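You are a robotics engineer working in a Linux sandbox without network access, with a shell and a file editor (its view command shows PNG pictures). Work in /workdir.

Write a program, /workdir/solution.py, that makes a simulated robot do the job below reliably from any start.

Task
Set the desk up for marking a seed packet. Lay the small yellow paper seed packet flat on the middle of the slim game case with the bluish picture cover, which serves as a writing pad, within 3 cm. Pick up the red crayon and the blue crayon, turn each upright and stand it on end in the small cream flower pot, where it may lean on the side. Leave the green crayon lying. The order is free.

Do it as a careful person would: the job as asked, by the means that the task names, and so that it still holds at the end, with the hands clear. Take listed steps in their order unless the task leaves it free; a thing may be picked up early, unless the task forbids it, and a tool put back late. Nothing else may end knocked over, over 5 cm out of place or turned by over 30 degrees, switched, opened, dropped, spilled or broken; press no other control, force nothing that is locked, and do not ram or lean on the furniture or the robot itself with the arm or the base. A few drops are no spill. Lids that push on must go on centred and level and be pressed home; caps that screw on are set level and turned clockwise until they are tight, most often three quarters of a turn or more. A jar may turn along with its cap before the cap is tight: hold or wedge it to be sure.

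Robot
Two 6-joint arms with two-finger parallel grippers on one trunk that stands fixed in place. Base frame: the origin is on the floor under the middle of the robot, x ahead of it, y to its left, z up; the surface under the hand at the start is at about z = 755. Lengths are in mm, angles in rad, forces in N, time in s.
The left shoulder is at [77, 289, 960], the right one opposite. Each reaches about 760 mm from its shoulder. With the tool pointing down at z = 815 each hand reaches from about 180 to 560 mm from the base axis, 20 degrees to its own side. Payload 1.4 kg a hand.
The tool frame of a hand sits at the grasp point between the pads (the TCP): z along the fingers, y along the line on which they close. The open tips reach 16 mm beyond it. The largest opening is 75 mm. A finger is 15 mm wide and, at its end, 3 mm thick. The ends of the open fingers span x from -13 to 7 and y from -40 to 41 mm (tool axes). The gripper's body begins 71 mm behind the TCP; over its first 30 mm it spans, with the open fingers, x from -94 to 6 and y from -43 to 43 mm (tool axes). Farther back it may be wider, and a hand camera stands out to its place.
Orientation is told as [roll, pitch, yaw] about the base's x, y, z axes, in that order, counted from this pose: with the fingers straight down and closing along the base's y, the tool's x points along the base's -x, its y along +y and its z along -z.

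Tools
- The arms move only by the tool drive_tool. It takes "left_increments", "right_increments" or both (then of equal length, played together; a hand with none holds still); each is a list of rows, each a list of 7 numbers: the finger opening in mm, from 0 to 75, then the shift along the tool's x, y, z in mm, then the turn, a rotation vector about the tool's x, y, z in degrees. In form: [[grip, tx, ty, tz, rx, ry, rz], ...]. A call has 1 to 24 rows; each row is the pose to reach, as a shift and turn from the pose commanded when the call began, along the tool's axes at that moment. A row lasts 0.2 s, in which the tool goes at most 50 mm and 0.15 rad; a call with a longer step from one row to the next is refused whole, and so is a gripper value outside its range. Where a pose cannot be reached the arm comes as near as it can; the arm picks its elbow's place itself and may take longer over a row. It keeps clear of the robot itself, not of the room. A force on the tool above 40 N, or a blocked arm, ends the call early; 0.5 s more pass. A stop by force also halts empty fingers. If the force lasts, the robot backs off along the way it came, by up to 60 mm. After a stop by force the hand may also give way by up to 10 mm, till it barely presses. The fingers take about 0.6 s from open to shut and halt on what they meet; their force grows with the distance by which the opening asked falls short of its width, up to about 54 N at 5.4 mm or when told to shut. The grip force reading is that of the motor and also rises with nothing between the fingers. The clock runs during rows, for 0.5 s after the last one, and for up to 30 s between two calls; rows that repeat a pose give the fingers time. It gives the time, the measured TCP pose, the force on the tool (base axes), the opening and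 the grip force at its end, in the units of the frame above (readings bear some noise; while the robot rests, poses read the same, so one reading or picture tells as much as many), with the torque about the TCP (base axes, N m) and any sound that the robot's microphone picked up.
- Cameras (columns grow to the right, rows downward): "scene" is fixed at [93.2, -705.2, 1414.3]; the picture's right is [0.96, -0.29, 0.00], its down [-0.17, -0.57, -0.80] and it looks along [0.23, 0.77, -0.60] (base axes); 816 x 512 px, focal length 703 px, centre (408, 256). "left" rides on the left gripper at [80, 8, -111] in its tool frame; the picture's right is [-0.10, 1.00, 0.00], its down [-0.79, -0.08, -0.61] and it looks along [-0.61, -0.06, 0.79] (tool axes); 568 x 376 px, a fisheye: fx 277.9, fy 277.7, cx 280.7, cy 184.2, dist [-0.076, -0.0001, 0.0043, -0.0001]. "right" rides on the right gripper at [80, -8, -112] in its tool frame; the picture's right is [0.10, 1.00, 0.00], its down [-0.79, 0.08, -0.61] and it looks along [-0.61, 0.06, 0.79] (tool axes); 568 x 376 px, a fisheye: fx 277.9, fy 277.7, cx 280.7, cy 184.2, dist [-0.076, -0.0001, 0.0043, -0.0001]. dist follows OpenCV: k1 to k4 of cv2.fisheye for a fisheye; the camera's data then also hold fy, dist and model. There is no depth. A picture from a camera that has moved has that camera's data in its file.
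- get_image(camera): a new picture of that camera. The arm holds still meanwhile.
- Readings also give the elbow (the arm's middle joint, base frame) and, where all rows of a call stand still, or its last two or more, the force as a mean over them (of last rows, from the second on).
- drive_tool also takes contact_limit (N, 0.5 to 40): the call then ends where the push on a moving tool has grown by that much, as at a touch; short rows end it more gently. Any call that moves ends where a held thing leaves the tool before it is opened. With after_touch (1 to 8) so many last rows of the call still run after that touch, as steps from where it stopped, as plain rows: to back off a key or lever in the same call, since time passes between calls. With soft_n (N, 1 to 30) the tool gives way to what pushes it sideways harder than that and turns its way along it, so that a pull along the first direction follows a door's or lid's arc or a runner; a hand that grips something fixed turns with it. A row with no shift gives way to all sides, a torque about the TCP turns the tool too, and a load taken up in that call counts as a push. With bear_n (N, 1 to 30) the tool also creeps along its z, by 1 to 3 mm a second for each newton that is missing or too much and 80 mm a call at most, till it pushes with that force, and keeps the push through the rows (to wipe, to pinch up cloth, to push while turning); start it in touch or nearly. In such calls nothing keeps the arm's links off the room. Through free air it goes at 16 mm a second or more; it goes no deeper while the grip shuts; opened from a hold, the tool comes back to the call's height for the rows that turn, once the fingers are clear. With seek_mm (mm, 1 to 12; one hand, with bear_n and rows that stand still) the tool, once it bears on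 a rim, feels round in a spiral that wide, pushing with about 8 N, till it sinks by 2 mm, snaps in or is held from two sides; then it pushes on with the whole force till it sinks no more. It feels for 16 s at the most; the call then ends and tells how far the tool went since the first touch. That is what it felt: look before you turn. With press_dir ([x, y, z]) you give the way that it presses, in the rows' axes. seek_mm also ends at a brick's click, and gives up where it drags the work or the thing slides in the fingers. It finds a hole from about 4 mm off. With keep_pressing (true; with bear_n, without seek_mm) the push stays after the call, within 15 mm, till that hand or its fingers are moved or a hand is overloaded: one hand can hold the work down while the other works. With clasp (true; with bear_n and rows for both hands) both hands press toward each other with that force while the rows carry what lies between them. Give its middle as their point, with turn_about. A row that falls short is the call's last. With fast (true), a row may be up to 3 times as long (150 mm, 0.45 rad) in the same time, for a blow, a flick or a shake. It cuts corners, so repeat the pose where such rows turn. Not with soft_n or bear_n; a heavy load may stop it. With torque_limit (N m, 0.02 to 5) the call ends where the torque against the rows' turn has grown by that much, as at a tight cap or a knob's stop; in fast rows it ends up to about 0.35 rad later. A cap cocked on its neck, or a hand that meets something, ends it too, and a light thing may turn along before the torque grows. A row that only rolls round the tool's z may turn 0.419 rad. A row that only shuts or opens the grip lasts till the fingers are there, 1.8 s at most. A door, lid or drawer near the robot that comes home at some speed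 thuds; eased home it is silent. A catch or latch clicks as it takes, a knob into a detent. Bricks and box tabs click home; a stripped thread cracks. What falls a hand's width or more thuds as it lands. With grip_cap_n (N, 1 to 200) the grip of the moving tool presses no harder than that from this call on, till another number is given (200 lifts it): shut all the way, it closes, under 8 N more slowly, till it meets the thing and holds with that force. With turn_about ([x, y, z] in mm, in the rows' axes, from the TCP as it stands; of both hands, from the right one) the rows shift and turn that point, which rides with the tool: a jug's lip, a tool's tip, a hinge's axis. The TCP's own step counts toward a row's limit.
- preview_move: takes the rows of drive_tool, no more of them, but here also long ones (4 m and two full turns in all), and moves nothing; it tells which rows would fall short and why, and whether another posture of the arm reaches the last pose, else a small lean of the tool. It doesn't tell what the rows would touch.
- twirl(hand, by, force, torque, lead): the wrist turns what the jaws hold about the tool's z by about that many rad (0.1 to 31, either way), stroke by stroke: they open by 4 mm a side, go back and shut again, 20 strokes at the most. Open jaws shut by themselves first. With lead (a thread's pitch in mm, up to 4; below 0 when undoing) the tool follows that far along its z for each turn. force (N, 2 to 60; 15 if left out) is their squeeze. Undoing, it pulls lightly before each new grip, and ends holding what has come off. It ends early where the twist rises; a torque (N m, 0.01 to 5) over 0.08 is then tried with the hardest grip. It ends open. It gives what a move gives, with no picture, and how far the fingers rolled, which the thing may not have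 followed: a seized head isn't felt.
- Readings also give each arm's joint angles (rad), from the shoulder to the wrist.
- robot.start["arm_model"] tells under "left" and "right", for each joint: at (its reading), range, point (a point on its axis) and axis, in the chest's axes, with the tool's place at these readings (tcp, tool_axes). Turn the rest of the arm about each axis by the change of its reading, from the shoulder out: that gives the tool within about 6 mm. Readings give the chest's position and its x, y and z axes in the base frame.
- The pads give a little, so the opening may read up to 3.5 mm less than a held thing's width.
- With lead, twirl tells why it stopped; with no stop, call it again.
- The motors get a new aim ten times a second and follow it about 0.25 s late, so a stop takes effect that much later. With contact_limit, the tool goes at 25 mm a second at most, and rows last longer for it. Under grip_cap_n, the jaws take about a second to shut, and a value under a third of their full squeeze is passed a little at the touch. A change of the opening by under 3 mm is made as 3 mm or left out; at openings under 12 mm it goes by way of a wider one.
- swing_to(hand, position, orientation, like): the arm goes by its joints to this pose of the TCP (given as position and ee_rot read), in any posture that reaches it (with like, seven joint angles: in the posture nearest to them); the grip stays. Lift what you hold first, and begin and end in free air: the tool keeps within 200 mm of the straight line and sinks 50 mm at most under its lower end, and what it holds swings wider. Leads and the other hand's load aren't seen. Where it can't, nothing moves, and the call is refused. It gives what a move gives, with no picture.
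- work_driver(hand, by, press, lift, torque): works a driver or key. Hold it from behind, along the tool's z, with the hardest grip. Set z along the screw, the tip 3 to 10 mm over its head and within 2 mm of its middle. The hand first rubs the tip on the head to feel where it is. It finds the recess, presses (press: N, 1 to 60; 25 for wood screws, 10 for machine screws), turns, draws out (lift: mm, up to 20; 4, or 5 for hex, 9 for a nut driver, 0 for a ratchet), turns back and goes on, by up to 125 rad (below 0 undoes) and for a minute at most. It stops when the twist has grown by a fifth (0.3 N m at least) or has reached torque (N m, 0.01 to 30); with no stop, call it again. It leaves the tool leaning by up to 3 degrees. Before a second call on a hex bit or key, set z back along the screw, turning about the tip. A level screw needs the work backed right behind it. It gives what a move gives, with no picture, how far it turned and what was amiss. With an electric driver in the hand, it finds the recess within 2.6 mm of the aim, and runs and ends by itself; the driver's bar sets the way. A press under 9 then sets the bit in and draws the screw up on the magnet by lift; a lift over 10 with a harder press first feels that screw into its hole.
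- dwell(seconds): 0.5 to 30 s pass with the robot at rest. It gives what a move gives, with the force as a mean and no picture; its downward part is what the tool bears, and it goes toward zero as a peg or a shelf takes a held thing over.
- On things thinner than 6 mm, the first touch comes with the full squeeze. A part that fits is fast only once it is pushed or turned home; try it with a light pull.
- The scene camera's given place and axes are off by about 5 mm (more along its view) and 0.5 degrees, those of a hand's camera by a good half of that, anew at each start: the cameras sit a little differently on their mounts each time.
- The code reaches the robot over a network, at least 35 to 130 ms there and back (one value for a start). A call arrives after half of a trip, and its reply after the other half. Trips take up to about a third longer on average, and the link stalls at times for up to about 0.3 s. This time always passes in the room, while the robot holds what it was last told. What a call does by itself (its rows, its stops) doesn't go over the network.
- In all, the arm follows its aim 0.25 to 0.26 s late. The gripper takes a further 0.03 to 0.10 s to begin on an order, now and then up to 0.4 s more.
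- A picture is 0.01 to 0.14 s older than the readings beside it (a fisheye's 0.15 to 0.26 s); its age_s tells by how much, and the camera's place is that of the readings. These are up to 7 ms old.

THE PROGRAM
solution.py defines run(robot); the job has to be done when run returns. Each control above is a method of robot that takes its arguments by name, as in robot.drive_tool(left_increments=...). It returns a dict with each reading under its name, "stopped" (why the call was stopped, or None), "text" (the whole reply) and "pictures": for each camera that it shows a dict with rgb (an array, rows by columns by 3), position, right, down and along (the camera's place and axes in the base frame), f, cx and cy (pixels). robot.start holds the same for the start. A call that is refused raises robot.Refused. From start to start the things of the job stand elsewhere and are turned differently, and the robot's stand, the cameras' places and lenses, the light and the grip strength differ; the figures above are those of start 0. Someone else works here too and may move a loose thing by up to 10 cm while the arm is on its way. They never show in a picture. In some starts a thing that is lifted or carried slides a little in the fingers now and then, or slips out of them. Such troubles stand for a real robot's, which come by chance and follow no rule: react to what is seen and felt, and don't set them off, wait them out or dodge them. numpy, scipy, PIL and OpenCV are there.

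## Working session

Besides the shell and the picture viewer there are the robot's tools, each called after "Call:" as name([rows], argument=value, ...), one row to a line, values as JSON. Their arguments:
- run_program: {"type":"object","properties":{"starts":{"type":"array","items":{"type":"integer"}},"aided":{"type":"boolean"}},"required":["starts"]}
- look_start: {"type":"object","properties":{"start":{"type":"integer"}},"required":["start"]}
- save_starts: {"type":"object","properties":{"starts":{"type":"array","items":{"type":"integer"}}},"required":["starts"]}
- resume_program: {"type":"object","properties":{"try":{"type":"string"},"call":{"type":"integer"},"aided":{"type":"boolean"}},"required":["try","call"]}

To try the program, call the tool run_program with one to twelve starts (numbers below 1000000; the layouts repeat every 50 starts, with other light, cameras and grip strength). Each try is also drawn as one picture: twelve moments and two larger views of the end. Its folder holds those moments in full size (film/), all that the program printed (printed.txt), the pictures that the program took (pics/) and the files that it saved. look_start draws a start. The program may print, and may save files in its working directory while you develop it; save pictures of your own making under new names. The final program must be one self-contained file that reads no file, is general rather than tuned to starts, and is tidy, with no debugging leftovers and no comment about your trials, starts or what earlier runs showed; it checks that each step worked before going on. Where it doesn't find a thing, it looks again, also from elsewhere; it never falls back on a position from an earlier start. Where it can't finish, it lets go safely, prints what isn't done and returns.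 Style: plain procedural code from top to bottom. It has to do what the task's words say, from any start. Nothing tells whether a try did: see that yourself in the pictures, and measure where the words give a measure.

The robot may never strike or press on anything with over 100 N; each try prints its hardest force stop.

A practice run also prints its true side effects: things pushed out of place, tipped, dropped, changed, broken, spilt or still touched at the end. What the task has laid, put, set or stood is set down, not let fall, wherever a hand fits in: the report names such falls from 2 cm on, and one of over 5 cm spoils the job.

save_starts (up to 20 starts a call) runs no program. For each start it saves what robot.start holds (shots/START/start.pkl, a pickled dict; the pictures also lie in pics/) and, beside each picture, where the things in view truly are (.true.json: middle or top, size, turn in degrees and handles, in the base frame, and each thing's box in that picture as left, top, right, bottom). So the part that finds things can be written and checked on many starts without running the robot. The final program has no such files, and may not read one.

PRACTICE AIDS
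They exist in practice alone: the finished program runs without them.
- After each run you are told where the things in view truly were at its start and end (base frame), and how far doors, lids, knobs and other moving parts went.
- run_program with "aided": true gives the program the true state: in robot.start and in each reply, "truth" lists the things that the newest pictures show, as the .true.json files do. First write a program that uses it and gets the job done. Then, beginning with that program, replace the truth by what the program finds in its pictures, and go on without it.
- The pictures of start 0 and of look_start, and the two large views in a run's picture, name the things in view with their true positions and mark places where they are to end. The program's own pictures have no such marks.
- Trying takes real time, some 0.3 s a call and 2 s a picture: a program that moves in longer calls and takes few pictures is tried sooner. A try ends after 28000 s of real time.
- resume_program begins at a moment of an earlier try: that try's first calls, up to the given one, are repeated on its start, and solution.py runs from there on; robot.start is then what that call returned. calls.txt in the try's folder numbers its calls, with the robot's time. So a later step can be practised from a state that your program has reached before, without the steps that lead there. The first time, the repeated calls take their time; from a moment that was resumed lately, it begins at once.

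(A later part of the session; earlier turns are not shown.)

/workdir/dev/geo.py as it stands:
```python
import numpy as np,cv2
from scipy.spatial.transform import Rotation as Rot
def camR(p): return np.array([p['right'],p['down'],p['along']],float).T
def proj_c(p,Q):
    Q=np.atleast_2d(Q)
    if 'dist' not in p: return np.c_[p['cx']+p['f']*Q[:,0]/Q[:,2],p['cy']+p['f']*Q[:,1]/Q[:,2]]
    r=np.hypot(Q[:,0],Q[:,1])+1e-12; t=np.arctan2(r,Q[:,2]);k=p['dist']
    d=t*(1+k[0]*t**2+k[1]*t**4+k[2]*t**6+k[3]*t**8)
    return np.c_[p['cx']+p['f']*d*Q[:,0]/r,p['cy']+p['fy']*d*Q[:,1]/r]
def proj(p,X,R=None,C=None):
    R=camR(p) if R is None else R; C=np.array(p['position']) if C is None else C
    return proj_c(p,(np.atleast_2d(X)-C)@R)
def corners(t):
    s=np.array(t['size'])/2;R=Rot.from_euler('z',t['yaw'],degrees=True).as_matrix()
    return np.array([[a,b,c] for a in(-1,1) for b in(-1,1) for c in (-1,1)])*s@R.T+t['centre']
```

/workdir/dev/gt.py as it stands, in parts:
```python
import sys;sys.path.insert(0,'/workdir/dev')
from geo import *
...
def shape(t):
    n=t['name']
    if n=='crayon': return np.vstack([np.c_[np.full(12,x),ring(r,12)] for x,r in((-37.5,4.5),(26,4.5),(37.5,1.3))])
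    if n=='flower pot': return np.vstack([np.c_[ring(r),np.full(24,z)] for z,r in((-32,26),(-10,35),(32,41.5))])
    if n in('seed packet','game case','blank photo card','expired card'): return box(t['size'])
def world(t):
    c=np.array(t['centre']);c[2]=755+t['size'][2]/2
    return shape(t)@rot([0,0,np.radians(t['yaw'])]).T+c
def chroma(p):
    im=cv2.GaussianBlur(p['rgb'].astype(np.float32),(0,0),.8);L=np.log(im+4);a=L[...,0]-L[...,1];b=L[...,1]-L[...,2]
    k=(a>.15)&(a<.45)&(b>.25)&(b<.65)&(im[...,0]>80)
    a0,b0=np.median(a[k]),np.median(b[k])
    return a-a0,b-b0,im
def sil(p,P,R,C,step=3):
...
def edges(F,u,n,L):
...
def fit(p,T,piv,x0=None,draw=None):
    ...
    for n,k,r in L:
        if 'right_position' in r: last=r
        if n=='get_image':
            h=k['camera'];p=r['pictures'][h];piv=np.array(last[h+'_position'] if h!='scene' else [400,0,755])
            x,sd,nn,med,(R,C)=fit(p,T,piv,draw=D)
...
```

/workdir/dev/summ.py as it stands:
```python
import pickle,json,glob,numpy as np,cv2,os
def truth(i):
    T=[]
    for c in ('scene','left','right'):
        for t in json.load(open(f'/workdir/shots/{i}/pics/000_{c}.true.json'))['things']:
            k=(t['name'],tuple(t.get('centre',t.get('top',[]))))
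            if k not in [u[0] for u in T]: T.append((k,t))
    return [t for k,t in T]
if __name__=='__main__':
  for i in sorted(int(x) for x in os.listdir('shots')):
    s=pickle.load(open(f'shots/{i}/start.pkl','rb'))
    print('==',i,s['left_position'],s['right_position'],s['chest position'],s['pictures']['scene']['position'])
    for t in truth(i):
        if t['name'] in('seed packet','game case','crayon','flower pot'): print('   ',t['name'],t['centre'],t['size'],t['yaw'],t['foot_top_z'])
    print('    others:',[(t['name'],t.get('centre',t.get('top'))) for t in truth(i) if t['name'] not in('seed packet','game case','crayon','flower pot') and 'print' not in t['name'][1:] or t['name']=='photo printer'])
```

View /tmp/a.png

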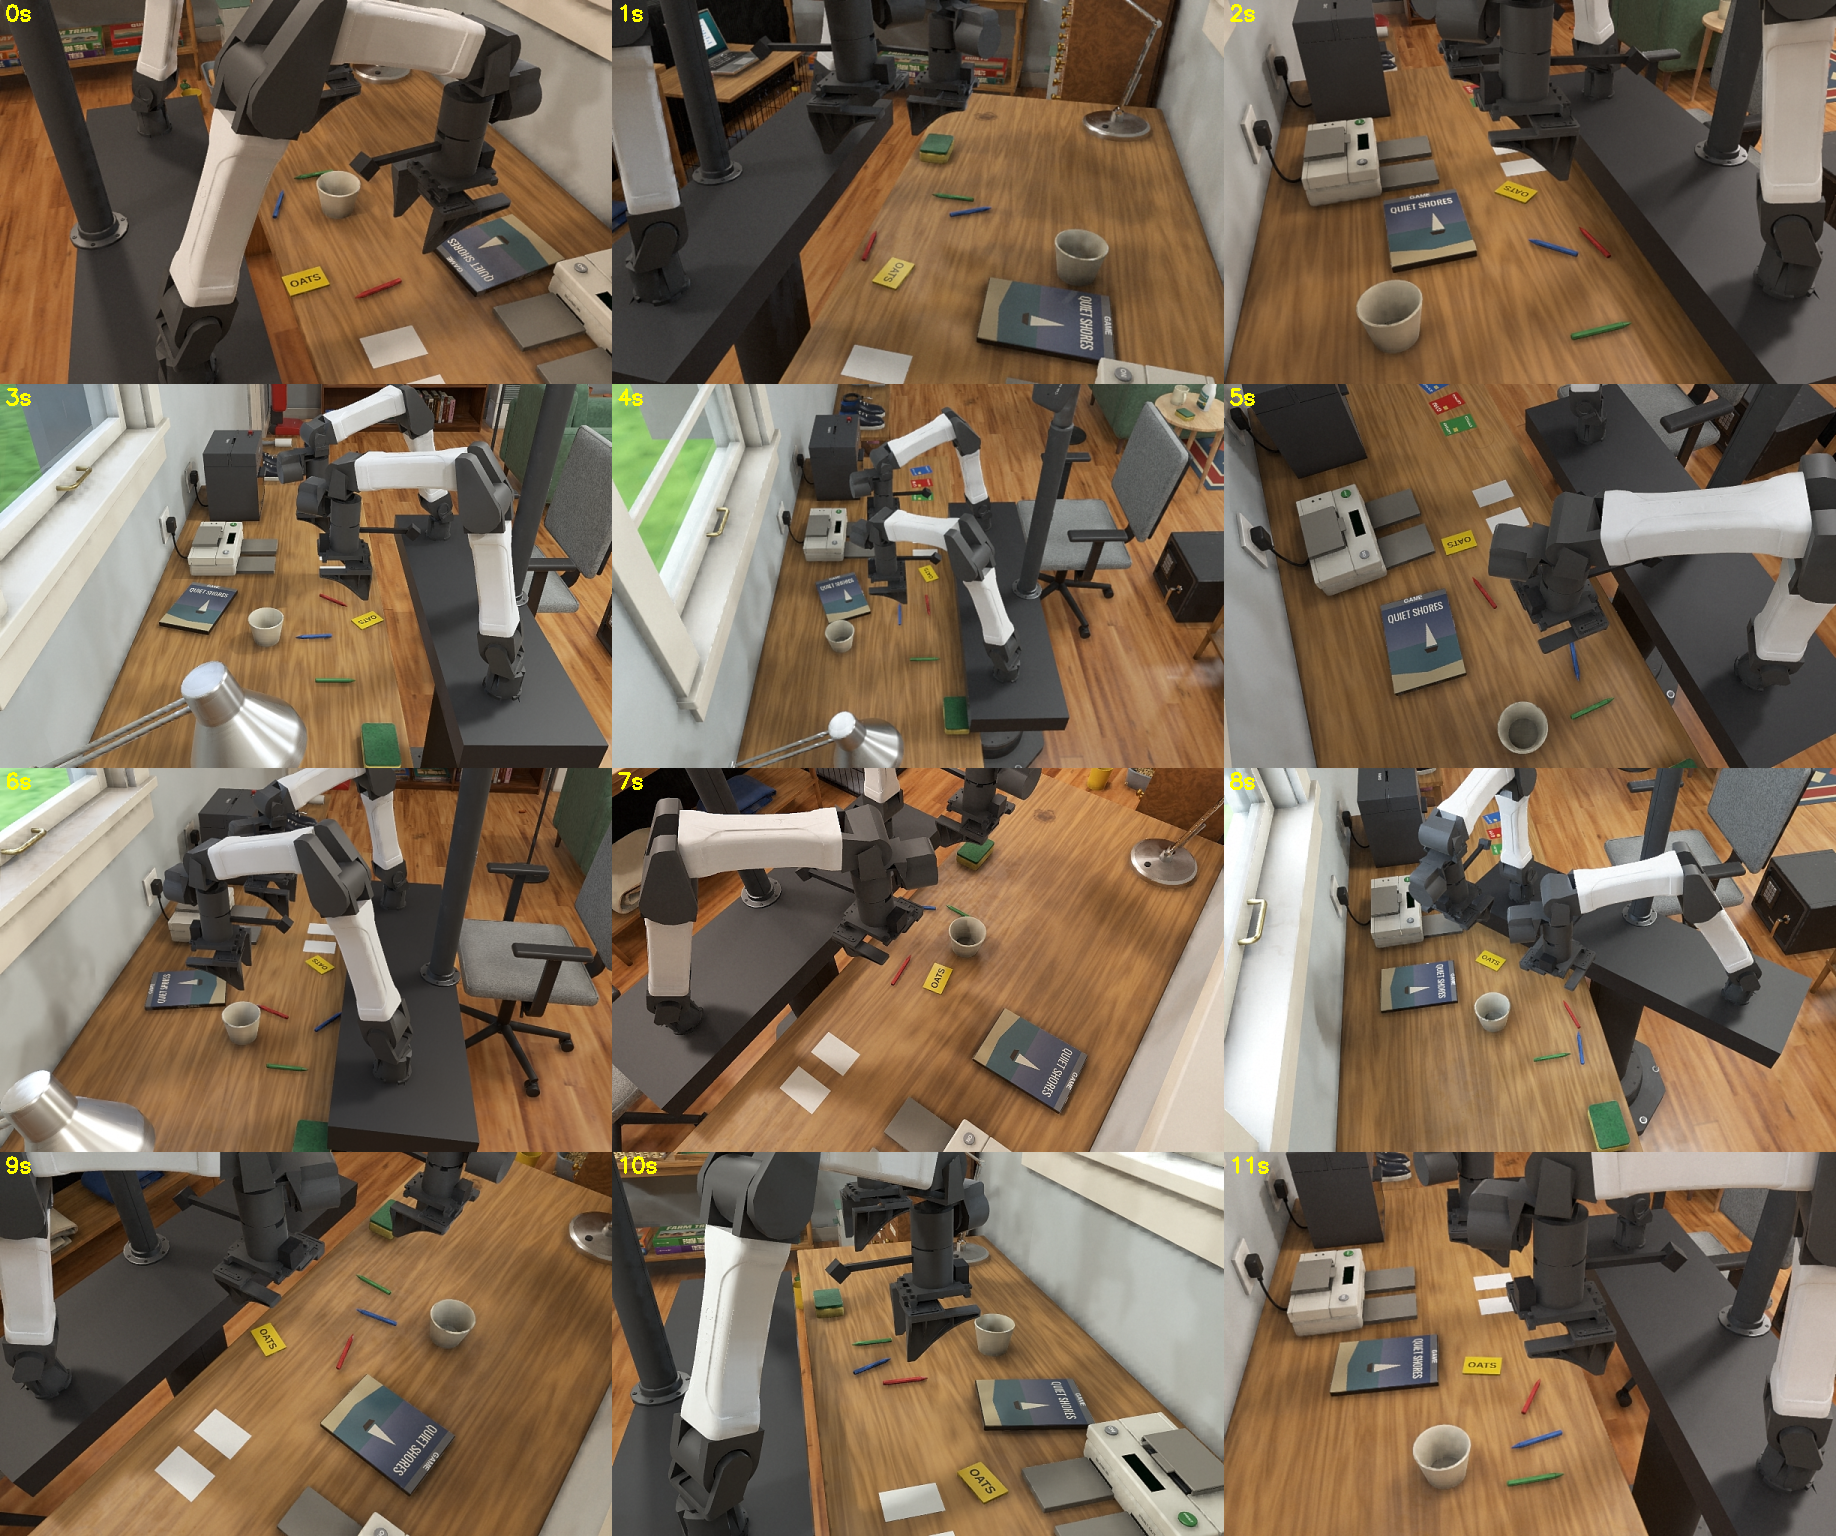

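View /tmp/b.png

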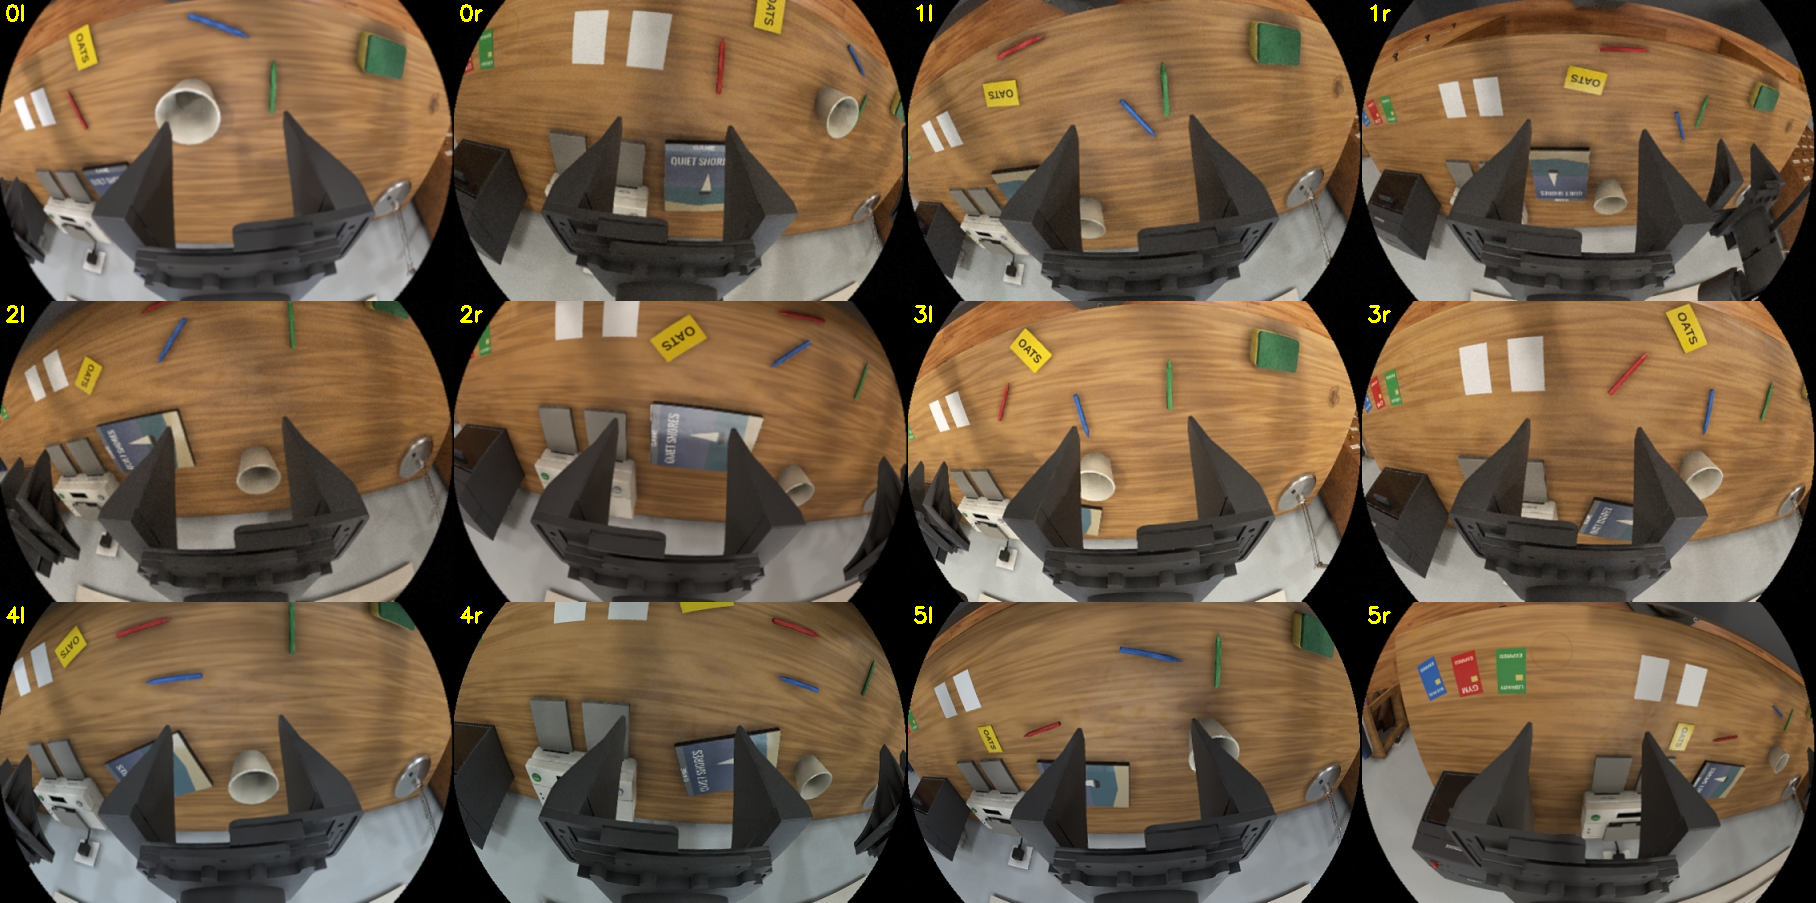

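```bash
cd /workdir; cat > dev/colstat.py <<'E'
import sys;sys.path.insert(0,'/workdir/dev')
import gt,pickle,numpy as np,cv2
from gt import *
from summ import truth
S={}
for i in range(35):
    s=pickle.load(open(f'shots/{i}/start.pkl','rb'));T=truth(i)
    for c,p in s['pictures'].items():
        piv=np.array(s[c+'_position'] if c!='scene' else [400,0,755])
        try: x,sd,nn,med,(R,C)=fit(p,T,piv,x0=np.zeros(6) if c=='scene' else None)
        except Exception as e: continue
        if med>.6 or nn<100: continue
        A,B,im=chroma(p);wood=np.hypot(A,.8*B)<.1;L=np.log(im.sum(2)+12);L-=np.median(L[wood])
        for t in T:
            if shape(t) is None: continue
            X,n=sil(p,world(t),R,C)
            if len(X)<5: continue
            u=proj(p,X,R,C);e,ok=edges(np.hypot(A,.8*B),u,n,2)
            if ok.mean()<.75: continue
            m=np.zeros(A.shape,np.uint8);cv2.fillPoly(m,[(u*8).astype(np.int32)],1,shift=3);m=cv2.erode(m,np.ones((3,3)))>0
            if m.sum()<10: continue
            v=np.c_[A[m],B[m],L[m]];k=t['name']
            if k=='crayon':
                a,b,_=np.median(v,0);k='red' if a>0 else 'blue' if b<-.45 else 'green'
            S.setdefault(k,[]).append((i,c,v))
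        if c!='scene': S.setdefault('hand',[]).append((i,c,np.c_[A[320:350,200:380].ravel(),B[320:350,200:380].ravel(),L[320:350,200:380].ravel()]))
pickle.dump(S,open('/tmp/col.pkl','wb'))
E
python3 dev/colstat.py 2>&1 | tail -3; cat > dev/colplot.py <<'E'
import pickle,numpy as np,cv2
np.set_printoptions(precision=2,suppress=True,linewidth=200)
S=pickle.load(open('/tmp/col.pkl','rb'));o=np.full((1000,1800,3),255,np.uint8)
col={'red':(0,0,255),'blue':(255,0,0),'green':(0,160,0),'seed packet':(0,200,220),'game case':(200,120,120),'flower pot':(0,100,160),'blank photo card':(200,0,200),'hand':(0,0,0)}
for g in np.arange(-2,2.01,.25):
    cv2.line(o,(int(500+g*400),0),(int(500+g*400),1000),(220,220,220) if g else (0,0,0)) if abs(g)<1.3 else 0
    cv2.line(o,(0,int(550-g*300)),(1800,int(550-g*300)),(220,220,220) if g else (0,0,0))
rng=np.random.default_rng(0)
for k,c in col.items():
    M=np.array([np.median(v,0) for _,_,v in S[k]]);print(k,len(M),'min',M.min(0),'med',np.median(M,0),'max',M.max(0))
    for _,_,v in S[k]:
        for a,b,l in v[rng.integers(len(v),size=60)]:
            cv2.circle(o,(int(500+a*400),int(550-b*300)),1,c,-1);cv2.circle(o,(int(1500+l*200),int(550-b*300)),1,c,-1)
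cv2.imwrite('/tmp/a.png',o)
E
python3 dev/colplot.py
```

```text
red 93 min [ 0.5  -0.37 -0.66] med [ 0.66 -0.32 -0.22] max [ 0.74 -0.13 -0.03]
blue 88 min [-0.7  -0.94 -0.89] med [-0.6  -0.85 -0.14] max [-0.32 -0.68  0.02]
green 93 min [-0.79 -0.38 -1.13] med [-0.69  0.06 -0.24] max [-0.16  0.15 -0.06]
seed packet 96 min [-0.29 -0.21  0.01] med [-0.15  0.75  0.24] max [-0.1   1.24  0.62]
game case 24 min [-0.36 -0.53 -0.27] med [-0.33 -0.49 -0.13] max [-0.28 -0.44  0.36]
flower pot 70 min [-0.26 -0.33 -0.45] med [-0.23 -0.29  0.13] max [-0.17 -0.24  0.32]
blank photo card 158 min [-0.35 -0.52  0.37] med [-0.29 -0.42  0.6 ] max [-0.25 -0.35  0.8 ]
hand 70 min [-0.34 -0.48 -0.98] med [-0.27 -0.41 -0.76] max [-0.23 -0.35 -0.59]
```

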